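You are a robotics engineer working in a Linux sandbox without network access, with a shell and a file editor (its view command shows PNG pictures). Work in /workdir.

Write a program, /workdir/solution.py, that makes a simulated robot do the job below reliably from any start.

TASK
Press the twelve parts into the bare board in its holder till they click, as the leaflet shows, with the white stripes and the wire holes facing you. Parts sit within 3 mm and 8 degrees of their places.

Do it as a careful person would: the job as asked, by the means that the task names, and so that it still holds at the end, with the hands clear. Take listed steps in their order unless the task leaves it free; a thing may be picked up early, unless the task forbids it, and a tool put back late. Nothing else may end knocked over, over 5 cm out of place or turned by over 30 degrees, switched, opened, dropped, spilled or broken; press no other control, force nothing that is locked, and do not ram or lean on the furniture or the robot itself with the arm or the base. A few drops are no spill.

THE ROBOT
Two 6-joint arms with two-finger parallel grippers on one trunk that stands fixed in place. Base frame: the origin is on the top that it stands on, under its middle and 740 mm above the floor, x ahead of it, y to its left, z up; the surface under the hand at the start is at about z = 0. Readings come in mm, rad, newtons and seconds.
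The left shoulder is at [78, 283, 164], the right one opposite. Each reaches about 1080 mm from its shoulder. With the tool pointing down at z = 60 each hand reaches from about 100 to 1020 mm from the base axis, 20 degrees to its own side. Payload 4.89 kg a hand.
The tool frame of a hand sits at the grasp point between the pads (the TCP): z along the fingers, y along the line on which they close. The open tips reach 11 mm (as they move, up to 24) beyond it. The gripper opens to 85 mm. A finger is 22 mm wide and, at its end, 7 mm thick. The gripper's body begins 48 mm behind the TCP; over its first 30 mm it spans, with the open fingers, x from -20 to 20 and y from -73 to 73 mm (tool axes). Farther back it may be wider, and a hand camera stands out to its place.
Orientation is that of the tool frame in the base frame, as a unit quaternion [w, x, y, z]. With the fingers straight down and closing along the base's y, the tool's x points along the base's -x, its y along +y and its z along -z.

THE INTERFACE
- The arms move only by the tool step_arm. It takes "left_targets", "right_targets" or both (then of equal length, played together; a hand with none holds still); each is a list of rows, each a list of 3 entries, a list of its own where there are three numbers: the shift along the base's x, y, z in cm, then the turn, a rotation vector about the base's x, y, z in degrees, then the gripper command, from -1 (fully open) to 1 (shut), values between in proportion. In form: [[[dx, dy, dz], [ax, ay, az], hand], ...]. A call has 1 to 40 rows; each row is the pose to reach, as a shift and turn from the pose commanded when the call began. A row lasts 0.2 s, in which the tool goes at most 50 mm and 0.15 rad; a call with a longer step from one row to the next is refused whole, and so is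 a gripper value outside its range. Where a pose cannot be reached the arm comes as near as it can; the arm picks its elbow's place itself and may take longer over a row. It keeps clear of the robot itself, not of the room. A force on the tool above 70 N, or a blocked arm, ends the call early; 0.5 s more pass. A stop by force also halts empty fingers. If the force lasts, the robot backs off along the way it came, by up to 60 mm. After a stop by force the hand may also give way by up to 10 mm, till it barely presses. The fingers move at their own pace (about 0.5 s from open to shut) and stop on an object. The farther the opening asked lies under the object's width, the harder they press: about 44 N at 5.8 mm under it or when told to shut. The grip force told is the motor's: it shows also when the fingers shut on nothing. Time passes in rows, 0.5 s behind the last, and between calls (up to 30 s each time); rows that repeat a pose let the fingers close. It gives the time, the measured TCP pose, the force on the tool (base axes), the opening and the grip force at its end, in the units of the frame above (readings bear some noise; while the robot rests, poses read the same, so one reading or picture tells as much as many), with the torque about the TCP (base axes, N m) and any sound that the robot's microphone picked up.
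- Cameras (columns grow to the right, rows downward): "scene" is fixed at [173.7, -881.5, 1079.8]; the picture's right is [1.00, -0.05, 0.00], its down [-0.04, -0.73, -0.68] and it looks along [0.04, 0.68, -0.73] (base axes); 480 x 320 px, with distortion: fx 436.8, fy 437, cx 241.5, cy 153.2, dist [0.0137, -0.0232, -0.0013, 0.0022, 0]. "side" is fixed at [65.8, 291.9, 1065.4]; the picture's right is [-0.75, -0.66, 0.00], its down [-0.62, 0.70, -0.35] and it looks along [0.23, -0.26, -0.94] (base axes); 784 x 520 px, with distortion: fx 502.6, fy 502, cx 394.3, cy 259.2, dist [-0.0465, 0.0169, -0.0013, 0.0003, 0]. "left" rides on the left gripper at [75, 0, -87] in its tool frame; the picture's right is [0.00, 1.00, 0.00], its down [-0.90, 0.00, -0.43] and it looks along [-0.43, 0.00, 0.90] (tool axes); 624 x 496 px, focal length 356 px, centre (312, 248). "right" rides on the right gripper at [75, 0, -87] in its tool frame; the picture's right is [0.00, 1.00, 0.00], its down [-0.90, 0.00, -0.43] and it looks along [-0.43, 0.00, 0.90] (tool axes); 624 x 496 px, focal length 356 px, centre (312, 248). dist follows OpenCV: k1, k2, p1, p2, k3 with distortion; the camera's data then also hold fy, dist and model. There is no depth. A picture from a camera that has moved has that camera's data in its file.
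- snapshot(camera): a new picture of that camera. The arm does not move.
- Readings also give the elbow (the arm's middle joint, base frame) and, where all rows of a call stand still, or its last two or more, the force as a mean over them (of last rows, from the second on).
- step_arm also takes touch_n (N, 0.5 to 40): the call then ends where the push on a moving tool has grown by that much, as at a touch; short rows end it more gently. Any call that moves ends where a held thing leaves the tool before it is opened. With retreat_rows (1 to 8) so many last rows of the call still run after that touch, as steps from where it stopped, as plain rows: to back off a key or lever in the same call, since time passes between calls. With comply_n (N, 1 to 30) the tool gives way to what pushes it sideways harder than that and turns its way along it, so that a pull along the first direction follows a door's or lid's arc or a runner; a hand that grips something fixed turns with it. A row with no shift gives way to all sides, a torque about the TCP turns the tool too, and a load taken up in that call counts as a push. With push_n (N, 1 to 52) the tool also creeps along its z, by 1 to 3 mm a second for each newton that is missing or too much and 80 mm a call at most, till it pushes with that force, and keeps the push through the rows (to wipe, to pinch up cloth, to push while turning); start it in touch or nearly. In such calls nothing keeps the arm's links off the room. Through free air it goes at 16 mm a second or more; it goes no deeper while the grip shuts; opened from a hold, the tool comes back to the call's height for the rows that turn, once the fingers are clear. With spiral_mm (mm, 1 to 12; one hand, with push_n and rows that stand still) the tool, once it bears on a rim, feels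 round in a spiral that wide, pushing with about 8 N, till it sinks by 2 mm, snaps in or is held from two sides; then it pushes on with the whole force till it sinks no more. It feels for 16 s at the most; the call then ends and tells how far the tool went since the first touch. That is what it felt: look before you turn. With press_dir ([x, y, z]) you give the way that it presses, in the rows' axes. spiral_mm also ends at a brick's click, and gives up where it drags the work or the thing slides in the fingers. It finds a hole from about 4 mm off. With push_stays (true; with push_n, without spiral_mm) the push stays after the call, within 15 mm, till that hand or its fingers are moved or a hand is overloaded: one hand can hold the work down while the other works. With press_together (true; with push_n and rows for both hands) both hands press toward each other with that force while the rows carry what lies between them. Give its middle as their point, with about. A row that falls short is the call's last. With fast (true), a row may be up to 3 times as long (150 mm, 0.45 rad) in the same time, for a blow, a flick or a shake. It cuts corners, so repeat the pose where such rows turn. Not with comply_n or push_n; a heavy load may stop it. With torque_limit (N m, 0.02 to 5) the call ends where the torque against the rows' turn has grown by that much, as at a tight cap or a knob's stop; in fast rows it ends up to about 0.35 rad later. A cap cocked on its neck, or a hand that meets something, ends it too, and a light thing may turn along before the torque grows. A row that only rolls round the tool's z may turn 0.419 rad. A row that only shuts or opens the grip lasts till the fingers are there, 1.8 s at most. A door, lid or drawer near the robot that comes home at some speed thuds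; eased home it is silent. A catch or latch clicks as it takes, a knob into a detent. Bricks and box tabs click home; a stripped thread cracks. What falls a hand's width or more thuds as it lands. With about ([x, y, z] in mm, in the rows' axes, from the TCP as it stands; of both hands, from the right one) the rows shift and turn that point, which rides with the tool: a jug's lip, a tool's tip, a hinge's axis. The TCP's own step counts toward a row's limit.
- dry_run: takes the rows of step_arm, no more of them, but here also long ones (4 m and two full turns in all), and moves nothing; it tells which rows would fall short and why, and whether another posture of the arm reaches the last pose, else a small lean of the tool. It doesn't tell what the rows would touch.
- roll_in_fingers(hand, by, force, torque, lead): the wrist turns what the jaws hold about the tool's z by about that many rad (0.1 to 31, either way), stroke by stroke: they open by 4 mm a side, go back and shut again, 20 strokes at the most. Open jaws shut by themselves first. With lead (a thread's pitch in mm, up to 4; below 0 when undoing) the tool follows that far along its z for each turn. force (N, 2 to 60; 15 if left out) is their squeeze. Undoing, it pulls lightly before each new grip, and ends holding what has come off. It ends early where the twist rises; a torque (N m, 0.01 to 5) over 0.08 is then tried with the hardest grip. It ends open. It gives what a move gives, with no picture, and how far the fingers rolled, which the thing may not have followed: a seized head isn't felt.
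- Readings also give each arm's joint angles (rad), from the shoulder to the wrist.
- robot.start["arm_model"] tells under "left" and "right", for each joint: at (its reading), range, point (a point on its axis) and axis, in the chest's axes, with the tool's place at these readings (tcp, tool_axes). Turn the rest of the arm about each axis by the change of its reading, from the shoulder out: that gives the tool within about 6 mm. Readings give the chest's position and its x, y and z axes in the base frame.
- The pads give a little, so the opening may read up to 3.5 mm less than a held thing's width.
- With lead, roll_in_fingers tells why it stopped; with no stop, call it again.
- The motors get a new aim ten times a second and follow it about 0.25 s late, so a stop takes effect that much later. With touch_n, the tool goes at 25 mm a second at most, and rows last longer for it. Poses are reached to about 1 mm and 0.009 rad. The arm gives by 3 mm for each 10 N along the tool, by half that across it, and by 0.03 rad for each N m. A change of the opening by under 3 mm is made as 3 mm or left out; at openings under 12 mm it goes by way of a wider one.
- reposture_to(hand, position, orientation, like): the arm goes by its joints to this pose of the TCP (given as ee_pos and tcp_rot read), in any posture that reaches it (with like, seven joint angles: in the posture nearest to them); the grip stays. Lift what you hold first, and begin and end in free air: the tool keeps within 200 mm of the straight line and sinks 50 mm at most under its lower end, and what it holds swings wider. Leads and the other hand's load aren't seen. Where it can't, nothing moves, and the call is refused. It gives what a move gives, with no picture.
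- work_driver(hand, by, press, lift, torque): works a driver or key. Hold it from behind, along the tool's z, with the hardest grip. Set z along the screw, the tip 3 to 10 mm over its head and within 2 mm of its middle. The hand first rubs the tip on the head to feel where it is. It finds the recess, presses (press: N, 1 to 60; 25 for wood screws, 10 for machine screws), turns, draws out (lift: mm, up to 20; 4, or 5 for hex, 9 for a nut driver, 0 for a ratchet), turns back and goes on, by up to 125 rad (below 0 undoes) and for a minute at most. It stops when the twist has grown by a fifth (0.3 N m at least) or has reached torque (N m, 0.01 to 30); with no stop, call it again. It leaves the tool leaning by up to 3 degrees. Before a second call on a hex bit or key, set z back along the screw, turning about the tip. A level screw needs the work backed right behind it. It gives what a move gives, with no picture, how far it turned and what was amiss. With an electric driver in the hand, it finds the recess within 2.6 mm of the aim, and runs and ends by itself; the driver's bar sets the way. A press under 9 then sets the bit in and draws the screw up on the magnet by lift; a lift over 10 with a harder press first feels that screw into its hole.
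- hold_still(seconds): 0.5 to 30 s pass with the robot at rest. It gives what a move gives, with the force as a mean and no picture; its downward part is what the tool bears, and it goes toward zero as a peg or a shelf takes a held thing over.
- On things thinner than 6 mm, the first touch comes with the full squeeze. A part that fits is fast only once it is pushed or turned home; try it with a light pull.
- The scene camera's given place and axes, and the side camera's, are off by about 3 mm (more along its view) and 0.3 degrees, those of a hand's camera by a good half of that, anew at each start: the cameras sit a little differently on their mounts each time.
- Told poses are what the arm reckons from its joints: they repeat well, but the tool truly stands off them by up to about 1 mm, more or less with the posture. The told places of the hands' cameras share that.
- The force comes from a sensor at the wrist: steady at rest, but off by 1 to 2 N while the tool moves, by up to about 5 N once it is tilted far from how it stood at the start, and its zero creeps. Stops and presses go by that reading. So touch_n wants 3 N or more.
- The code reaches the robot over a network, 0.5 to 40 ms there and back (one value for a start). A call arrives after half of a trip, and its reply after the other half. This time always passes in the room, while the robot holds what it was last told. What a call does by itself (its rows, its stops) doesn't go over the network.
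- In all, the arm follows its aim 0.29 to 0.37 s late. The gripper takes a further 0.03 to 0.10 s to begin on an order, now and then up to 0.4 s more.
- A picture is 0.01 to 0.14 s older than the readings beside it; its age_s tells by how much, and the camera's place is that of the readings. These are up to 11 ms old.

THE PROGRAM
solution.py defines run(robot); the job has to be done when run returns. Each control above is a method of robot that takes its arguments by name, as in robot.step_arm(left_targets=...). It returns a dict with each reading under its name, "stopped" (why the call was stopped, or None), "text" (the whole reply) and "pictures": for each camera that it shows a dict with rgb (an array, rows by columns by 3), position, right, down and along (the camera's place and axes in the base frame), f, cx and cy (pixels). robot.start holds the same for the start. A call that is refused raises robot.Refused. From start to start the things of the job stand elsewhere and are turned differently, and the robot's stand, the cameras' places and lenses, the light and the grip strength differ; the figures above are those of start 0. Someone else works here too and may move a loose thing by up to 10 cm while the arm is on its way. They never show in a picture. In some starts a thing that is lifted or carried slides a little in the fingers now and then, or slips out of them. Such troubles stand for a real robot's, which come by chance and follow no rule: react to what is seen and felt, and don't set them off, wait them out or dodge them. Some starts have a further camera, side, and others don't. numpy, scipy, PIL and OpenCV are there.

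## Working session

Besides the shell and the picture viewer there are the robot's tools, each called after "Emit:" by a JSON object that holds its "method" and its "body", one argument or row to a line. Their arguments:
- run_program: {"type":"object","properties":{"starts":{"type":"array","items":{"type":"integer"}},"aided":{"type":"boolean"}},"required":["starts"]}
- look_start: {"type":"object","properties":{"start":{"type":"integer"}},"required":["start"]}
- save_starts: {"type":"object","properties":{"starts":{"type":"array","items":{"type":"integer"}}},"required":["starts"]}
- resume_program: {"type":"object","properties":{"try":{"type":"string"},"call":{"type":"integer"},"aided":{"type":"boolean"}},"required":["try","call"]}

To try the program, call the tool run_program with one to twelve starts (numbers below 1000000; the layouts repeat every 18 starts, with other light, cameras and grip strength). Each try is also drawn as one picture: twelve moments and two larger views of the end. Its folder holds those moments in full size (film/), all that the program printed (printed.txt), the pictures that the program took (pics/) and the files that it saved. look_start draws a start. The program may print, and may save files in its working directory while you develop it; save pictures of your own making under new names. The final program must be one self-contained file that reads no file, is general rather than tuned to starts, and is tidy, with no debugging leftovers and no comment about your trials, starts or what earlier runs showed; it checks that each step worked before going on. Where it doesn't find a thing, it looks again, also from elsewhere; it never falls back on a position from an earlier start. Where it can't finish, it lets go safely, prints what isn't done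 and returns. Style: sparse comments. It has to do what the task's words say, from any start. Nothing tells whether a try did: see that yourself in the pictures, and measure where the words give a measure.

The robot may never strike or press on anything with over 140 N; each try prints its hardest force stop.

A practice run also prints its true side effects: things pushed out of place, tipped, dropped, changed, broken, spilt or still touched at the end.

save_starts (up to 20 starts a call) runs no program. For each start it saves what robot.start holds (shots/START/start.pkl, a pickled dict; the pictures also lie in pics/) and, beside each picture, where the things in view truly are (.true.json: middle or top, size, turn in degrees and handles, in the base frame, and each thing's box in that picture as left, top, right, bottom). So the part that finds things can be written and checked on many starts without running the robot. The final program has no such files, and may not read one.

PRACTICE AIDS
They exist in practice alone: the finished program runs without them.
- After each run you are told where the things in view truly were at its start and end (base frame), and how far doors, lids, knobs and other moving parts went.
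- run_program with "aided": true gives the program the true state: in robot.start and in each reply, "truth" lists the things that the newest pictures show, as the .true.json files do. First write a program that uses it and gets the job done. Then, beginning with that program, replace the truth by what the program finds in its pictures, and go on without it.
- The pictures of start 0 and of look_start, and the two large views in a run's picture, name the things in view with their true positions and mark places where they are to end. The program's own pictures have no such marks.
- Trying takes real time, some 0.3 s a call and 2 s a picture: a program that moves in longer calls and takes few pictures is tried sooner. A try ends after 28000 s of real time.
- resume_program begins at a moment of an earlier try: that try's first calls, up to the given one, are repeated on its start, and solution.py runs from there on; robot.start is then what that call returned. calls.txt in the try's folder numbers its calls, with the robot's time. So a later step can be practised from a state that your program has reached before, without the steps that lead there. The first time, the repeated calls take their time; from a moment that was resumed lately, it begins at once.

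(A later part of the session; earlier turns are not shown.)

Emit:
{"method": "run_program", "body": {
  "starts": [48,59,54,56,47,52,55,60,45],
  "aided": true
}}

```text
start 48: the program ran to its end; ended at 620 s after 303 calls; force stops 0; side effects: none; picture: runs/020_start48/film.png
truly, at the start (base frame, mm): black capacitor middle [250.0, 408.0, 31.0], turned -67.0 degrees; black capacitor middle [239.0, -347.0, 31.0], turned 178.0 degrees; yellow transformer middle [303.0, 282.0, 27.0], turned 23.0 degrees; heat sink middle [244.0, -211.0, 28.0], turned -92.0 degrees; copper choke middle [233.0, 253.0, 26.0], turned -67.0 degrees; red film capacitor middle [168.0, -208.0, 19.0], turned -2.0 degrees; brown capacitor middle [206.0, 316.0, 23.0], turned 23.0 degrees; brown capacitor middle [242.0, -279.0, 23.0], turned -92.0 degrees; blue relay middle [277.0, 345.0, 21.0], turned -67.0 degrees; blue relay middle [163.0, -344.0, 21.0], turned -92.0 degrees; orange terminal block middle [180.0, 379.0, 20.0], turned -67.0 degrees; grey terminal block middle [166.0, -276.0, 20.0], turned -92.0 degrees; leaflet middle [571.0, -88.0, 133.0], turned -98.0 degrees
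truly, at the end (base frame, mm): black capacitor middle [358.0, 110.0, 50.0], turned -90.0 degrees; black capacitor middle [358.0, 64.0, 50.0], turned -89.0 degrees; yellow transformer middle [356.0, 12.0, 46.0], turned -90.0 degrees; heat sink middle [362.0, -55.0, 47.0], turned -90.0 degrees; copper choke middle [306.0, 104.0, 45.0], turned -90.0 degrees; red film capacitor middle [306.0, 50.0, 38.0], turned -90.0 degrees; brown capacitor middle [310.0, -60.0, 42.0], turned -89.0 degrees; brown capacitor middle [310.0, -16.0, 42.0], turned -91.0 degrees; blue relay middle [258.0, 50.0, 40.0], turned -90.0 degrees; blue relay middle [258.0, -2.0, 40.0], turned -90.0 degrees; orange terminal block middle [254.0, 104.0, 39.0], turned -89.0 degrees; grey terminal block middle [254.0, -60.0, 39.0], turned -90.0 degrees; left parts tray middle [241.0, 330.0, 6.0], turned -67.0 degrees; right parts tray middle [204.0, -278.0, 6.0], turned -92.0 degrees

start 59: the program ran to its end; ended at 1212 s after 739 calls; force stops 0; side effects: none; picture: runs/020_start59/film.png
truly, at the start (base frame, mm): black capacitor middle [355.0, 395.0, 31.0], turned -75.0 degrees; black capacitor middle [245.0, -378.0, 31.0], turned 164.0 degrees; yellow transformer middle [389.0, 264.0, 27.0], turned 15.0 degrees; heat sink middle [283.0, -248.0, 28.0], turned -106.0 degrees; copper choke middle [315.0, 244.0, 26.0], turned -75.0 degrees; red film capacitor middle [211.0, -226.0, 19.0], turned -16.0 degrees; brown capacitor middle [298.0, 310.0, 23.0], turned 15.0 degrees; brown capacitor middle [264.0, -313.0, 23.0], turned -106.0 degrees; blue relay middle [372.0, 329.0, 21.0], turned -75.0 degrees; blue relay middle [172.0, -357.0, 21.0], turned -106.0 degrees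; orange terminal block middle [281.0, 376.0, 20.0], turned -75.0 degrees; grey terminal block middle [191.0, -292.0, 20.0], turned -106.0 degrees; leaflet middle [599.0, -3.0, 133.0], turned -89.0 degrees; left parts tray middle [335.0, 320.0, 6.0], turned -75.0 degrees
truly, at the end (base frame, mm): black capacitor middle [358.0, 110.0, 50.0], turned -90.0 degrees; black capacitor middle [358.0, 64.0, 50.0], turned -91.0 degrees; yellow transformer middle [356.0, 12.0, 46.0], turned -90.0 degrees; heat sink middle [362.0, -55.0, 47.0], turned -90.0 degrees; copper choke middle [306.0, 104.0, 45.0], turned -90.0 degrees; red film capacitor middle [306.0, 50.0, 38.0], turned -90.0 degrees; brown capacitor middle [310.0, -60.0, 42.0], turned -90.0 degrees; brown capacitor middle [310.0, -16.0, 42.0], turned -90.0 degrees; blue relay middle [258.0, 50.0, 40.0], turned -90.0 degrees; blue relay middle [172.0, -357.0, 21.0], turned -106.0 degrees; orange terminal block middle [281.0, 376.0, 20.0], turned -75.0 degrees; grey terminal block middle [191.0, -292.0, 20.0], turned -106.0 degrees; left parts tray middle [335.0, 320.0, 6.0], turned -75.0 degrees; right parts tray middle [228.0, -302.0, 6.0], turned -106.0 degrees

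start 54: the program ran to its end; ended at 824 s after 425 calls; force stops 0; side effects: none; picture: runs/020_start54/film.png
truly, at the start (base frame, mm): black capacitor middle [261.0, 409.0, 31.0], turned -83.0 degrees; black capacitor middle [346.0, -366.0, 31.0], turned 171.0 degrees; yellow transformer middle [277.0, 274.0, 27.0], turned 7.0 degrees; heat sink middle [368.0, -232.0, 28.0], turned -99.0 degrees; copper choke middle [202.0, 265.0, 26.0], turned -83.0 degrees; red film capacitor middle [293.0, -220.0, 19.0], turned -9.0 degrees; brown capacitor middle [194.0, 332.0, 23.0], turned 7.0 degrees; brown capacitor middle [357.0, -299.0, 23.0], turned -99.0 degrees; blue relay middle [269.0, 342.0, 21.0], turned -83.0 degrees; blue relay middle [271.0, -354.0, 21.0], turned -99.0 degrees; orange terminal block middle [185.0, 400.0, 20.0], turned -83.0 degrees; grey terminal block middle [282.0, -287.0, 20.0], turned -99.0 degrees; leaflet middle [563.0, 30.0, 133.0], turned -99.0 degrees; left parts tray middle [231.0, 337.0, 6.0], turned -83.0 degrees; right parts tray middle [319.0, -293.0, 6.0], turned -99.0 degrees
truly, at the end (base frame, mm): black capacitor middle [358.0, 64.0, 50.0], turned -89.0 degrees; black capacitor middle [358.0, 110.0, 50.0], turned -90.0 degrees; yellow transformer middle [356.0, 12.0, 46.0], turned -90.0 degrees; heat sink middle [362.0, -55.0, 47.0], turned -90.0 degrees; copper choke middle [306.0, 104.0, 45.0], turned -90.0 degrees; red film capacitor middle [306.0, 50.0, 38.0], turned 90.0 degrees; brown capacitor middle [310.0, -60.0, 42.0], turned -89.0 degrees; brown capacitor middle [310.0, -16.0, 42.0], turned -90.0 degrees; blue relay middle [258.0, 50.0, 40.0], turned -90.0 degrees; blue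 relay middle [258.0, -2.0, 40.0], turned -90.0 degrees; orange terminal block middle [254.0, 104.0, 39.0], turned -89.0 degrees; grey terminal block middle [254.0, -60.0, 39.0], turned -90.0 degrees; right parts tray middle [319.0, -293.0, 6.0], turned -99.0 degrees; left parts tray middle [231.0, 337.0, 6.0], turned -83.0 degrees

start 56: the program ran to its end; ended at 605 s after 309 calls; force stops 0; side effects: none; picture: runs/020_start56/film.png
truly, at the start (base frame, mm): black capacitor middle [352.0, 356.0, 31.0], turned -114.0 degrees; black capacitor middle [271.0, -399.0, 31.0], turned 167.0 degrees; yellow transformer middle [296.0, 232.0, 27.0], turned -24.0 degrees; heat sink middle [302.0, -266.0, 28.0], turned -103.0 degrees; copper choke middle [226.0, 263.0, 26.0], turned -114.0 degrees; red film capacitor middle [228.0, -249.0, 19.0], turned -13.0 degrees; brown capacitor middle [254.0, 325.0, 23.0], turned -24.0 degrees; brown capacitor middle [286.0, -333.0, 23.0], turned -103.0 degrees; blue relay middle [324.0, 294.0, 21.0], turned -114.0 degrees; blue relay middle [197.0, -381.0, 21.0], turned -103.0 degrees; orange terminal block middle [282.0, 387.0, 20.0], turned -114.0 degrees; grey terminal block middle [212.0, -315.0, 20.0], turned -103.0 degrees; leaflet middle [528.0, 22.0, 133.0], turned -94.0 degrees; left parts tray middle [289.0, 309.0, 6.0], turned -114.0 degrees
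truly, at the end (base frame, mm): black capacitor middle [308.0, 60.0, 50.0], turned -90.0 degrees; black capacitor middle [308.0, 14.0, 50.0], turned -91.0 degrees; yellow transformer middle [306.0, -38.0, 46.0], turned -90.0 degrees; heat sink middle [312.0, -105.0, 47.0], turned -90.0 degrees; copper choke middle [256.0, 54.0, 45.0], turned -90.0 degrees; red film capacitor middle [256.0, 0.0, 38.0], turned -89.0 degrees; brown capacitor middle [260.0, -110.0, 42.0], turned -90.0 degrees; brown capacitor middle [260.0, -66.0, 42.0], turned -89.0 degrees; blue relay middle [208.0, 0.0, 40.0], turned 91.0 degrees; blue relay middle [208.0, -52.0, 40.0], turned -90.0 degrees; orange terminal block middle [204.0, 54.0, 39.0], turned -90.0 degrees; grey terminal block middle [204.0, -110.0, 39.0], turned -90.0 degrees; left parts tray middle [289.0, 309.0, 6.0], turned -114.0 degrees; right parts tray middle [249.0, -324.0, 6.0], turned -103.0 degrees

start 47: the program ran to its end; ended at 600 s after 306 calls; force stops 0; side effects: none; picture: runs/020_start47/film.png
truly, at the start (base frame, mm): black capacitor middle [254.0, 223.0, 31.0], turned -86.0 degrees; black capacitor middle [303.0, -570.0, 31.0], turned -163.0 degrees; yellow transformer middle [264.0, 87.0, 27.0], turned 4.0 degrees; heat sink middle [263.0, -440.0, 28.0], turned -73.0 degrees; copper choke middle [188.0, 82.0, 26.0], turned -86.0 degrees; red film capacitor middle [190.0, -462.0, 19.0], turned 17.0 degrees; brown capacitor middle [183.0, 149.0, 23.0], turned 4.0 degrees; brown capacitor middle [283.0, -505.0, 23.0], turned -73.0 degrees; blue relay middle [259.0, 155.0, 21.0], turned -86.0 degrees; blue relay middle [231.0, -592.0, 21.0], turned -73.0 degrees;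 orange terminal block middle [178.0, 217.0, 20.0], turned -86.0 degrees; grey terminal block middle [210.0, -527.0, 20.0], turned -73.0 degrees; right parts tray middle [247.0, -516.0, 6.0], turned -73.0 degrees; leaflet middle [588.0, -267.0, 133.0], turned -95.0 degrees; left parts tray middle [221.0, 152.0, 6.0], turned -86.0 degrees
truly, at the end (base frame, mm): black capacitor middle [358.0, -90.0, 50.0], turned -90.0 degrees; black capacitor middle [358.0, -136.0, 50.0], turned -90.0 degrees; yellow transformer middle [356.0, -188.0, 46.0], turned -90.0 degrees; heat sink middle [362.0, -255.0, 47.0], turned -90.0 degrees; copper choke middle [306.0, -96.0, 45.0], turned -90.0 degrees; red film capacitor middle [306.0, -150.0, 38.0], turned -90.0 degrees; brown capacitor middle [310.0, -216.0, 42.0], turned -89.0 degrees; brown capacitor middle [310.0, -260.0, 42.0], turned -90.0 degrees; blue relay middle [258.0, -150.0, 40.0], turned -90.0 degrees; blue relay middle [258.0, -202.0, 40.0], turned -90.0 degrees; orange terminal block middle [254.0, -96.0, 39.0], turned -90.0 degrees; grey terminal block middle [254.0, -260.0, 39.0], turned -89.0 degrees; leaflet middle [588.0, -267.0, 133.0], turned -95.0 degrees; right parts tray middle [247.0, -516.0, 6.0], turned -73.0 degrees

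start 52: the program ran to its end; ended at 744 s after 390 calls; force stops 0; side effects: none; picture: runs/020_start52/film.png
truly, at the start (base frame, mm): black capacitor middle [277.0, 481.0, 31.0], turned -77.0 degrees; black capacitor middle [253.0, -313.0, 31.0], turned -172.0 degrees; yellow transformer middle [306.0, 348.0, 27.0], turned 13.0 degrees; heat sink middle [234.0, -178.0, 28.0], turned -82.0 degrees; copper choke middle [232.0, 332.0, 26.0], turned -77.0 degrees; red film capacitor middle [159.0, -188.0, 19.0], turned 8.0 degrees; brown capacitor middle [244.0, -245.0, 23.0], turned -82.0 degrees; blue relay middle [292.0, 415.0, 21.0], turned -77.0 degrees; blue relay middle [177.0, -323.0, 21.0], turned -82.0 degrees; orange terminal block middle [203.0, 465.0, 20.0], turned -77.0 degrees; grey terminal block middle [168.0, -255.0, 20.0], turned -82.0 degrees; leaflet middle [501.0, 80.0, 133.0], turned -96.0 degrees
truly, at the end (base frame, mm): black capacitor middle [258.0, 160.0, 50.0], turned -90.0 degrees; black capacitor middle [258.0, 114.0, 50.0], turned -90.0 degrees; yellow transformer middle [256.0, 62.0, 46.0], turned -90.0 degrees; heat sink middle [262.0, -5.0, 47.0], turned -90.0 degrees; copper choke middle [206.0, 154.0, 45.0], turned -90.0 degrees; red film capacitor middle [206.0, 100.0, 38.0], turned -90.0 degrees; brown capacitor middle [210.0, -10.0, 42.0], turned -89.0 degrees; brown capacitor middle [210.0, 34.0, 42.0], turned -88.0 degrees; blue relay middle [158.0, 100.0, 40.0], turned -90.0 degrees; blue relay middle [158.0, 48.0, 40.0], turned -90.0 degrees; orange terminal block middle [154.0, 154.0, 39.0], turned -90.0 degrees; grey terminal block middle [154.0, -10.0, 39.0], turned -90.0 degrees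; left parts tray middle [255.0, 406.0, 6.0], turned -77.0 degrees; right parts tray middle [206.0, -250.0, 6.0], turned -82.0 degrees; leaflet middle [501.0, 80.0, 133.0], turned -96.0 degrees

start 55: the program ran to its end; ended at 604 s after 306 calls; force stops 0; side effects: none; picture: runs/020_start55/film.png
truly, at the start (base frame, mm): black capacitor middle [204.0, 300.0, 31.0], turned -72.0 degrees; black capacitor middle [281.0, -449.0, 31.0], turned 169.0 degrees; yellow transformer middle [245.0, 171.0, 27.0], turned 18.0 degrees; heat sink middle [307.0, -316.0, 28.0], turned -101.0 degrees; copper choke middle [173.0, 148.0, 26.0], turned -72.0 degrees; red film capacitor middle [233.0, -301.0, 19.0], turned -11.0 degrees; brown capacitor middle [152.0, 212.0, 23.0], turned 18.0 degrees; brown capacitor middle [294.0, -383.0, 23.0], turned -101.0 degrees; blue relay middle [225.0, 235.0, 21.0], turned -72.0 degrees; blue relay middle [206.0, -434.0, 21.0], turned -101.0 degrees; orange terminal block middle [132.0, 277.0, 20.0], turned -72.0 degrees; grey terminal block middle [220.0, -368.0, 20.0], turned -101.0 degrees; leaflet middle [574.0, -151.0, 133.0], turned -83.0 degrees; right parts tray middle [257.0, -375.0, 6.0], turned -101.0 degrees
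truly, at the end (base frame, mm): black capacitor middle [358.0, -36.0, 50.0], turned -90.0 degrees; black capacitor middle [358.0, 10.0, 50.0], turned -91.0 degrees; yellow transformer middle [356.0, -88.0, 46.0], turned -90.0 degrees; heat sink middle [362.0, -155.0, 47.0], turned -89.0 degrees; copper choke middle [306.0, 4.0, 45.0], turned -90.0 degrees; red film capacitor middle [306.0, -50.0, 38.0], turned 90.0 degrees; brown capacitor middle [310.0, -116.0, 42.0], turned -91.0 degrees; brown capacitor middle [310.0, -160.0, 42.0], turned -89.0 degrees; blue relay middle [258.0, -50.0, 40.0], turned -90.0 degrees; blue relay middle [258.0, -102.0, 40.0], turned 89.0 degrees; orange terminal block middle [254.0, 4.0, 39.0], turned -90.0 degrees; grey terminal block middle [254.0, -160.0, 39.0], turned -90.0 degrees; right parts tray middle [257.0, -375.0, 6.0], turned -101.0 degrees; leaflet middle [574.0, -151.0, 133.0], turned -83.0 degrees; left parts tray middle [189.0, 224.0, 6.0], turned -72.0 degrees

start 60: the program ran to its end; ended at 601 s after 304 calls; force stops 0; side effects: none; picture: runs/020_start60/film.png
truly, at the start (base frame, mm): black capacitor middle [300.0, 484.0, 31.0], turned -92.0 degrees; black capacitor middle [186.0, -285.0, 31.0], turned 179.0 degrees; yellow transformer middle [296.0, 348.0, 27.0], turned -2.0 degrees; heat sink middle [189.0, -149.0, 28.0], turned -91.0 degrees; copper choke middle [220.0, 350.0, 26.0], turned -92.0 degrees; red film capacitor middle [113.0, -147.0, 19.0], turned -1.0 degrees; brown capacitor middle [187.0, -217.0, 23.0], turned -91.0 degrees; blue relay middle [298.0, 416.0, 21.0], turned -92.0 degrees; blue relay middle [110.0, -283.0, 21.0], turned -91.0 degrees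; orange terminal block middle [224.0, 486.0, 20.0], turned -92.0 degrees; grey terminal block middle [111.0, -215.0, 20.0], turned -91.0 degrees; leaflet middle [501.0, 153.0, 133.0], turned -91.0 degrees; left parts tray middle [260.0, 417.0, 6.0], turned -92.0 degrees
truly, at the end (base frame, mm): black capacitor middle [308.0, 160.0, 50.0], turned -90.0 degrees; black capacitor middle [308.0, 114.0, 50.0], turned -90.0 degrees; yellow transformer middle [306.0, 62.0, 46.0], turned -90.0 degrees; heat sink middle [312.0, -5.0, 47.0], turned -90.0 degrees; copper choke middle [256.0, 154.0, 45.0], turned 90.0 degrees; red film capacitor middle [256.0, 100.0, 38.0], turned 90.0 degrees; brown capacitor middle [260.0, -10.0, 42.0], turned -91.0 degrees; brown capacitor middle [260.0, 34.0, 42.0], turned -89.0 degrees; blue relay middle [208.0, 100.0, 40.0], turned -90.0 degrees; blue relay middle [208.0, 48.0, 40.0], turned -90.0 degrees; orange terminal block middle [204.0, 154.0, 39.0], turned -92.0 degrees; grey terminal block middle [204.0, -10.0, 39.0], turned -90.0 degrees; left parts tray middle [260.0, 417.0, 6.0], turned -92.0 degrees; leaflet middle [501.0, 153.0, 133.0], turned -91.0 degrees

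start 45: the program ran to its end; ended at 934 s after 463 calls; force stops 0; side effects: none; picture: runs/020_start45/film.png
truly, at the start (base frame, mm): black capacitor middle [249.0, 318.0, 31.0], turned -84.0 degrees; black capacitor middle [354.0, -477.0, 31.0], turned 176.0 degrees; yellow transformer middle [264.0, 183.0, 27.0], turned 6.0 degrees; heat sink middle [365.0, -341.0, 28.0], turned -94.0 degrees; copper choke middle [188.0, 175.0, 26.0], turned -84.0 degrees; red film capacitor middle [289.0, -335.0, 19.0], turned -4.0 degrees; brown capacitor middle [181.0, 242.0, 23.0], turned 6.0 degrees; brown capacitor middle [359.0, -409.0, 23.0], turned -94.0 degrees; blue relay middle [256.0, 250.0, 21.0], turned -84.0 degrees; blue relay middle [279.0, -471.0, 21.0], turned -94.0 degrees; orange terminal block middle [174.0, 310.0, 20.0], turned -84.0 degrees; grey terminal block middle [284.0, -403.0, 20.0], turned -94.0 degrees; leaflet middle [559.0, -132.0, 133.0], turned -94.0 degrees; right parts tray middle [322.0, -406.0, 6.0], turned -94.0 degrees
truly, at the end (base frame, mm): black capacitor middle [358.0, 10.0, 50.0], turned -90.0 degrees; black capacitor middle [358.0, -36.0, 50.0], turned -90.0 degrees; yellow transformer middle [356.0, -88.0, 46.0], turned -90.0 degrees; heat sink middle [362.0, -155.0, 47.0], turned -90.0 degrees; copper choke middle [306.0, 4.0, 45.0], turned -90.0 degrees; red film capacitor middle [306.0, -50.0, 38.0], turned -90.0 degrees; brown capacitor middle [310.0, -160.0, 42.0], turned -90.0 degrees; brown capacitor middle [310.0, -116.0, 42.0], turned -90.0 degrees; blue relay middle [258.0, -50.0, 40.0], turned -90.0 degrees; blue relay middle [258.0, -102.0, 40.0], turned -90.0 degrees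; orange terminal block middle [254.0, 4.0, 39.0], turned -90.0 degrees; grey terminal block middle [254.0, -160.0, 39.0], turned -90.0 degrees; right parts tray middle [322.0, -406.0, 6.0], turned -94.0 degrees; left parts tray middle [219.0, 246.0, 6.0], turned -84.0 degrees; leaflet middle [559.0, -132.0, 133.0], turned -94.0 degrees
```

```bash
cd /workdir && ls && wc -l src/*.py && cat tmp/show.sh && tmp/show.sh 020_start59 | head -150
```

```text
dev
mk.sh
pics
runs
shots
solution.py
src
start0
tmp
   93 src/a_geo.py
  181 src/b_parts.py
  339 src/c_view.py
  186 src/d_arm.py
  243 src/e_bench.py
  361 src/f_job.py
 1403 total
#!/bin/bash
# compact view of a dev log: only what surrounds trouble
for d in "$@"; do echo "##### $d"; python - "$d" <<'P'
import sys,re
L=open('/workdir/runs/%s/dev.txt'%sys.argv[1]).read().split('\n')
blocks=[[]]
for l in L:
    if l.startswith('=='): blocks.append([])
    blocks[-1].append(l)
hot=False
for b in blocks:
    t='\n'.join(b)
    odd=any(not re.match(r'(==|   pre|   hover|   press SNAP 4|   seat True|trays|board|stock 12|END|   dry|$)',l) for l in b) or 'DETOUR' in t
    if odd or hot:
        for l in b:
            if l.startswith(('trays','board','   dry','stock 12','   STOCK')) or not l: continue
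            l=re.sub(r' +',' ',l); l=re.sub(r'; the commanded pose.*','',l); l=re.sub(r' cpu \d+','',l)
            if l.startswith((' pre',' hover',' seat')): l=re.sub(r' d \[.*?\] a \S+','',l)
            print(l[:150])
    hot=odd and 'seat True' not in t
print(L[-2])
P
done
##### 020_start59
== brown capacitor right w 18+11 lean 10>10 cost 2.7 call 194 t 377
 pre s 0.59 err [ 0.1 -0.2 0.3] yaw 0.7 tilt 0.0 open 18.0
 !! 202 395 ['stopped in row 23 (right hand): the held thing left the tool
the right hand stopped in row 23 (right hand): the held thing left the tool
 hunt brown capacitor [[310.0, -17.0, 81.0]]
 tile 0.47 [259. 47. 34.] 0.46 [259. -1. 33.]
 exam False 0.28 v7 [259 38 29] yaw -180 tilt 90 err [99. 99. 99.] yaw 0.0 tilt 0.0 call 286
 exam False 0.27 v7 [259 -13 34] yaw 157 tilt 102 err [99. 99. 99.] yaw 0.0 tilt 0.0 call 309
 tile 0.49 [255. 109. 32.] 0.46 [259. 50. 31.]
 exam False 0.24 v7 [307 37 41] yaw -76 tilt 85 err [99. 99. 99.] yaw 0.0 tilt 0.0 call 343
 exam False 0.23 v7 [254 96 26] yaw 159 tilt 100 err [99. 99. 99.] yaw 0.0 tilt 0.0 call 366
 tile 0.50 [297. -50. 44.] 0.45 [357. -53. 74.]
 exam True 0.50 v7 [292 -51 34] yaw -78 tilt 27 err [ 0. -1. 0.1] yaw 0.3 tilt 0.4 call 400
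== brown capacitor left w 18+11 lean 17>10 cost 2.2 call 401 t 809
 pre s 0.50 err [ 1.4 -0.6 1. ] yaw 0.0 tilt -0.6 open 18.0
 hover s 0.48 err [ 1.4 -0.3 0.5] yaw 0.2 tilt -0.3
 press SNAP 4 [-1.6 0.1 -0.4]
 seat True s 0.49 err [-0.4 -0.5 0.3] yaw -0.0 tilt 0.0
== blue relay left w 16+11 lean 0>0 cost 1.8 call 435 t 888
 pre s 0.55 err [ 0.1 -1.3 0.2] yaw 1.7 tilt -0.0 open 16.1
 hover s 0.68 err [-0.6 -0. 1.9] yaw 0.1 tilt 0.7
 press SNAP 4 [-0.1 -0.8 -1.5]
 seat True s 0.75 err [-0.5 -0.6 0.2] yaw -0.0 tilt 0.0
there is no way to take a blue relay
there is no way to take a blue relay
there is no way to take a blue relay
Stopped: the blue relay cannot be fitted. Not fitted: blue relay, orange terminal block, grey terminal block
END 1212.4.862592349
END 1212.4 cpu 178.862592349
```

```bash
cd /workdir && cat src/e_bench.py
```

```text
# ---------------------------------------------------------------- planning

SLACK, TIGHT = 11.0, 6.0
HOVER = 17.0
AWKWARD = 45.0
BACK = pose((0, 0, -36))
Box = namedtuple('Box', 'pose half corner', defaults=[0.0])
Plan = namedtuple('Plan', 'cost arm grasp width slack goal')


def box_gap(balls, boxes, top=0.0):
    """The least distance of each set of balls from the boxes and the bench top, where that is under 60."""
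    X, radius = balls[..., :3].reshape(-1, 3), balls[..., 3].ravel()
    gap = X[:, 2] - radius - top
    for T, half, corner in boxes:
        near = np.flatnonzero(X[:, 2] - radius < T[2, 3] + abs(T[2, :3]) @ half + 60)
        near = near[abs(X[near, 1] - T[1, 3]) - radius[near] < abs(T[1, :3]) @ half + 60]
        q = T[:3, :3].T @ (X[near] - T[:3, 3]).T
        x, y, z = abs(q[0]) - half[0] + corner, abs(q[1]) - half[1] + corner, abs(q[2]) - half[2]
        side = np.sqrt(np.maximum(x, 0) ** 2 + np.maximum(y, 0) ** 2) + np.minimum(np.maximum(x, y), 0) - corner
        d = np.sqrt(np.maximum(side, 0) ** 2 + np.maximum(z, 0) ** 2) + np.minimum(np.maximum(side, z), 0)
        gap[near] = np.minimum(gap[near], d - radius[near])
    return gap.reshape(balls.shape[:-1]).min(-1)


def placed(T, balls):
    X = apply(T, balls[:, :3])
    return np.concatenate([X, np.broadcast_to(balls[:, 3:], X.shape[:-1] + (1,))], -1)


@cache
def grasps(kind, cramped):
    """Tool poses in the part's frame, the widths that they grip, and how poorly they hold.

    Where room is scarce, grips off the middle and from end to end are added.
    """
    across, back = lattice(span(10, 1), np.arange(0.5, 37)).T
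    w, d, h = kind.size
    sections = [(turn('z', yaw), *kind.grips[yaw % 180 == 0], 0) for yaw in range(0, 360, 15 if kind.rounded else 90)]
    sections += [(pose((0, 0, (h - PIN) / 2)) @ turn('x', a) @ turn('z', b), h + PIN, w / 2, -d / 2, d / 2, 12)
                 for a in (90, -90) for b in (0, 180) if cramped]
    found = []
    for frame, width, half, low, high, endwise in sections:
        heights = np.unique(np.maximum([high - 8, high - 14, high - 22], (low + high) / 2 - 2))
        heights = [0] if endwise else np.linspace(low - 1, high + 1, 7) if cramped else heights
        sides = span(4, 4) if endwise else span(half + 2, 5) if cramped else [0]
        ways = lattice(sides, span(3 * cramped, 3), heights, span(90 if endwise else 150, 10), [-2, 2, 6, 10][bool(endwise):])
        T = pose(ways[:, :3], Rotation.from_euler('y', ways[:, 3:4], degrees=True)) @ DOWN @ pose(ways[:, 4:] * UP)
        u, _, z = apply(T, np.c_[across, 0 * across, -back]).transpose(2, 0, 1)
        on = (abs(u) <= half) & (z >= low) & (z <= high)
        hold = np.minimum(on.sum(1) / min(2 * half + 1, 14), 20)
        weak = (20 - hold) ** 2 / 20 + 0.7 * abs((u * on).sum(1)) / np.maximum(on.sum(1), 1) + abs(ways[:, 1]) + endwise
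        found.append((frame @ T[hold >= 8] @ pose((0, 0, -tip(width))), np.full((hold >= 8).sum(), width), weak[hold >= 8]))
    return tuple(np.concatenate(column) for column in zip(*found))


class Part:
    """A part is loose, held (by `arm`, whose pose in the part's frame is `grasp`), seated or lost."""

    def __init__(self, name, T):
        self.name, self.kind, self.pose, self.state = name, KINDS[name], T, 'loose'
        self.arm = self.grasp = self.width = None

    @property
    def middle(self):
        return apply(self.pose, self.kind.middle)

    def is_held(self):
        return self.state == 'held' and abs(self.arm.opening - self.width) < 3 + PIN

    def box(self):
        half = (self.kind.size + [0, 0, PIN]) / 2
        return Box(self.pose @ pose((0, 0, half[2] - PIN)), half, half[0] * self.kind.rounded)

    def balls(self):
        half = self.kind.size / 2 - 4
        return np.c_[lattice([-half[0], half[0]], [-half[1], half[1]], [0, half[2] + 2, 2 * half[2] + 4]), np.full(12, 4.5)]


class Bench:
    """What stands where, and how the arms get round it."""

    def __init__(self, arms):
        self.arms, self.parts, self.trays, self.rails = arms, [], [], []
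        self.board = self.leaflet = None

    def boxes(self, but=None):
        room = flat(210, -180, BOARD_Z, -90) if self.board is None else self.board
        boxes = [Box(pose((-10, 0, 40)), (95, 45, 42)), Box(turn('y', -15) @ pose((0, 0, 600)), (30, 25, 600)),
                 Box(room @ pose((0, 505, 500)), (1500, 100, 600)), Box(room @ pose((-870, 0, 500)), (100, 1500, 600))]
        if self.leaflet is None:
            boxes.append(Box(pose((600, 0, 135)), (170, 700, 135)))
        else:
            boxes.append(Box(self.leaflet @ pose((0, -96, 0)) @ turn('x', -27) @ pose((0, 45, 148)), (220, 55, 155)))
        if self.board is not None:
            boxes += [Box(self.board @ pose((0, 0, -15)), (136, 96, 15)), Box(self.board @ pose((0, 0, -27)), (152, 98, 3))]
            boxes += [Box(self.board @ pose((x, 0, 0)), (10, 45, 4)) for x in (-119, 119)]
        boxes += [Box(T, (105, 75, RAIL_Z)) for T in self.trays]
        return boxes + self.part_boxes(but)

    def part_boxes(self, but=None):
        return [part.box() for part in self.parts if part is not but and part.state in ('loose', 'seated')]

    def on_board(self, places):
        return (abs(apply(inv(self.board), places)[..., :2]) < (136, 96)).all(-1)

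    def surface(self, places):
        """These places at the height of the bench, the board or the seated part that is there."""
        z = np.where(self.on_board(places), BOARD_Z, 1.0)
        for part in self.parts:
            if part.state == 'seated':
                z[(abs(apply(inv(part.pose), places)[:, :2]) < part.kind.size[:2] / 2).all(1)] += part.kind.size[2]
        return np.c_[places[:, :2], z]

    def unoccupied(self, places, but=None):
        return places[box_gap(np.c_[places, np.zeros(len(places))][:, None], self.part_boxes(but), -100) > 2]

    def bears(self, part):
        """Whether a part in this pose would rest on something without sinking into it."""
        corners = placed(part.pose, np.pad(part.kind.corners, [(0, 0), (0, 1)]))
        gap = box_gap(corners, [Box(self.board @ pose((0, 0, -15)), (125, 85, 15)), *self.part_boxes(part)])
        return -8 < gap < 15 and len(self.unoccupied(part.middle[None], part)) > 0

    def note_rails(self, part):
        """Remember where a part with one row of pins stands on a tray's rails."""
        if len(part.kind.pins) == 2 and tilt(part.pose) < 0.1 and abs(part.pose[2, 3] - RAIL_Z) < 0.1:
            self.rails = [T for T in self.rails if norm(T[:3, 3] - part.pose[:3, 3]) > 15] + [part.pose]

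    def arm_room(self, arm, T, parked=False):
        """How far the arm keeps from its joints' limits, itself, the other arm and the things around."""
        room, inner, middle, outer = arm.links(T)
        moving = np.concatenate([outer, placed(T, HULL)], 1)
        other = self.arms[arm is self.arms[0]]
        at = (other.rest if parked else other.pose)[None]
        fixed, *free = other.links(at)[1:]
        there = np.concatenate([POLE[None], fixed, np.concatenate([*free, placed(at, HULL)], 1) + [0, 0, 0, 25]], 1)
        return np.min([room, ball_gap(inner, moving) - 3, ball_gap(np.concatenate([middle, moving], 1), there) - 6,
                       box_gap(np.concatenate([middle, outer], 1), self.boxes()) - 22], 0)

    def hand_room(self, T, widths, slack, boxes):
        """How far the fingers, shut and open, keep from things at poses T and on the way up from there."""
        room = np.zeros(len(T))
        for width in np.unique(widths):
            at = T[widths == width]
            balls = placed(at, gripper_balls(width + slack))
            room[widths == width] = np.min([box_gap(placed(at, gripper_balls(width)[:15] * [1, s, 1, 1]), boxes) for s in (1, -1)] +
                                           [box_gap(balls + [0, 0, up, 0], boxes) for up in (0, 12, 30)], 0)
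        return room

    def strain(self, T, widths, boxes, cramped=False):
        """For each arm and each tool pose: how awkward it is to grip or let go there; infinite where it can't be done."""
        costs = np.full((2, len(T)), np.inf)
        lean, roll = 180 - tilt(T), abs(T[:, 2, 1])
        ok = np.flatnonzero((lean < 63) & (roll < 0.45))
        room = self.hand_room(T[ok], widths[ok], TIGHT if cramped else SLACK, boxes)
        cost = (lean[ok] / 16) ** 2 + 2.5 * np.maximum(4 - room, 0) ** 2 + 30 * roll[ok]
        free = room > (-1.2 if cramped else 0.8)
        ok, cost = ok[free], cost[free]
        for k, arm in enumerate(self.arms if len(ok) else []):
            room = np.min([self.arm_room(arm, S, True) for S in (T[ok], T[ok] @ BACK, shifted(T[ok], 60 * UP))], 0)
            far = np.maximum(arm.posture(T[ok])[:, 1] - 550, 0)
            costs[k, ok] = np.where(room < -10, np.inf, cost + (np.maximum(30 - room, 0) / 14) ** 2 + (far / 90) ** 2)
        return costs

    def plans(self, part, start, goals, limit=6, cramped=False):
        """The best ways to take a part from `start` to one of the poses `goals`."""
        G, widths, weak = grasps(part.kind, cramped)
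        boxes = self.boxes(but=part)
        goals = [goal for goal in goals if box_gap(placed(goal, part.balls()), self.part_boxes(but=part), -100) > 1]
        taking = self.strain(start @ G, widths, boxes, cramped) + weak
        keep = np.argsort(taking.min(0))[:min(np.isfinite(taking).any(0).sum(), 3000)]
        G, widths, taking = G[keep], widths[keep], taking[:, keep]
        found = []
        for goal in goals if len(G) else []:
            cost = taking + self.strain(goal @ G, widths, boxes)
            for k, arm in enumerate(self.arms):
                way = abs(arm.posture(goal @ G) - arm.posture(start @ G))
                cost[k] += np.maximum(way[:, 3:].max(1), 2 * way[:, 0])
                for _ in range(limit):
                    i = cost[k].argmin()
                    if np.isfinite(cost[k, i]):
                        found.append(Plan(cost[k, i], arm, G[i], widths[i], TIGHT if cramped else SLACK, goal))
                        cost[k, abs(G[:, :3, :3] - G[i, :3, :3]).max((1, 2)) < 0.01] = np.inf
        return sorted(found, key=lambda plan: plan.cost)

    def least_cost(self, part, start, goals):
        return min((plan.cost for plan in self.plans(part, start, goals, 1)), default=np.inf)

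    def free_spots(self, part):
        """A few bare places on the bench, at a handy distance from the arms and near the part."""
        spots = lattice(np.arange(180, 520, 40), self.board[1, 3] + span(600, 40), [10], [18])
        spots = spots[box_gap(spots[:, None], self.boxes(but=part), -100) > 55, :3] * [1, 1, 0]
        cost = np.min([abs(norm(spots - arm.base, axis=1) - 400) for arm in self.arms], 0) + norm(spots - part.middle, axis=1) / 4
        found = []
        while len(found) < 3 and np.isfinite(cost).any():
            found.append(spots[cost.argmin()])
            cost[norm(spots - found[-1], axis=1) < 150] = np.inf
        return np.reshape(found, (-1, 3))

    def detours(self, part, goals):
        """Ways to put a part down where it can be gripped better, upright if possible."""
        spots = self.free_spots(part)
        if len(part.kind.pins) == 2:
            stands = [T @ half for T in self.rails for half in headings(0, 360, 180)]
        else:
            stands = spread_over(spots, headings(0, 180, 45) @ rests(part.kind)[0])
        onward = {T.tobytes(): self.least_cost(part, T, goals) for T in stands if not alike(T, part.pose, 3, 10)}
        stands = [T for T in stands if onward.get(T.tobytes(), np.inf) < AWKWARD - 10]
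        sides = rests(part.kind)[4:]
        sides = sides[np.argsort(-sides[:, 2, :3] @ part.pose[2, :3])[:3 if abs(part.pose[2, 2]) < 0.7 else 4]]
        sides = (headings(0, 360, 45)[:, None] @ sides).reshape(-1, 4, 4)
        for cramped in (False, True):
            yield from sorted(self.plans(part, part.pose, stands, 6, cramped), key=lambda plan: plan.cost + onward[plan.goal.tobytes()])
            for spot in spots:
                for plan in self.plans(part, part.pose, spread_over(spot[None], sides), 2, cramped):
                    if plan.goal.tobytes() not in onward:
                        onward[plan.goal.tobytes()] = self.least_cost(part, plan.goal, stands or goals)
                    if onward[plan.goal.tobytes()] < 60:
                        yield plan

    def route(self, arm, start, goal, opening, load=None):
        """A free path up from `start`, across, and down to `goal`; `load` is a part in the hand."""
        balls = gripper_balls(opening)
        if load is not None:
            balls = np.vstack([balls, placed(inv(load.grasp), load.balls())])
        boxes = self.boxes(but=load)
        ends = np.array([start, goal])
        lowest = placed(ends, balls)[..., 2] - balls[:, 3]
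        free = min(10, box_gap(placed(ends, balls), boxes).min() - 0.5)
        room = self.arm_room(arm, ends)
        tight = min(0, room[0], max(room[1], -10)) - 5
        for floor in (45, 65, 92, 130, 200, 290):
            a, b = (shifted(T, UP * max(floor - z.min(), 0)) for T, z in zip(ends, lowest))
            upright = np.array(line(start, a, 8) + line(b, goal, 8))
            if box_gap(placed(upright, balls), boxes).min() < free or self.arm_room(arm, upright).min() < tight:
                continue
            for reach in (None, 340, 270):
                across = np.array([a, *arm.sweep(a, b, reach, 12)])
                if box_gap(placed(across, balls), boxes).min() > (15 if load else 11) and self.arm_room(arm, across).min() > tight:
                    return line(start, a) + [a] * 2 + arm.sweep(a, b, reach) + [b] * 2 + line(b, goal)
        return None
```

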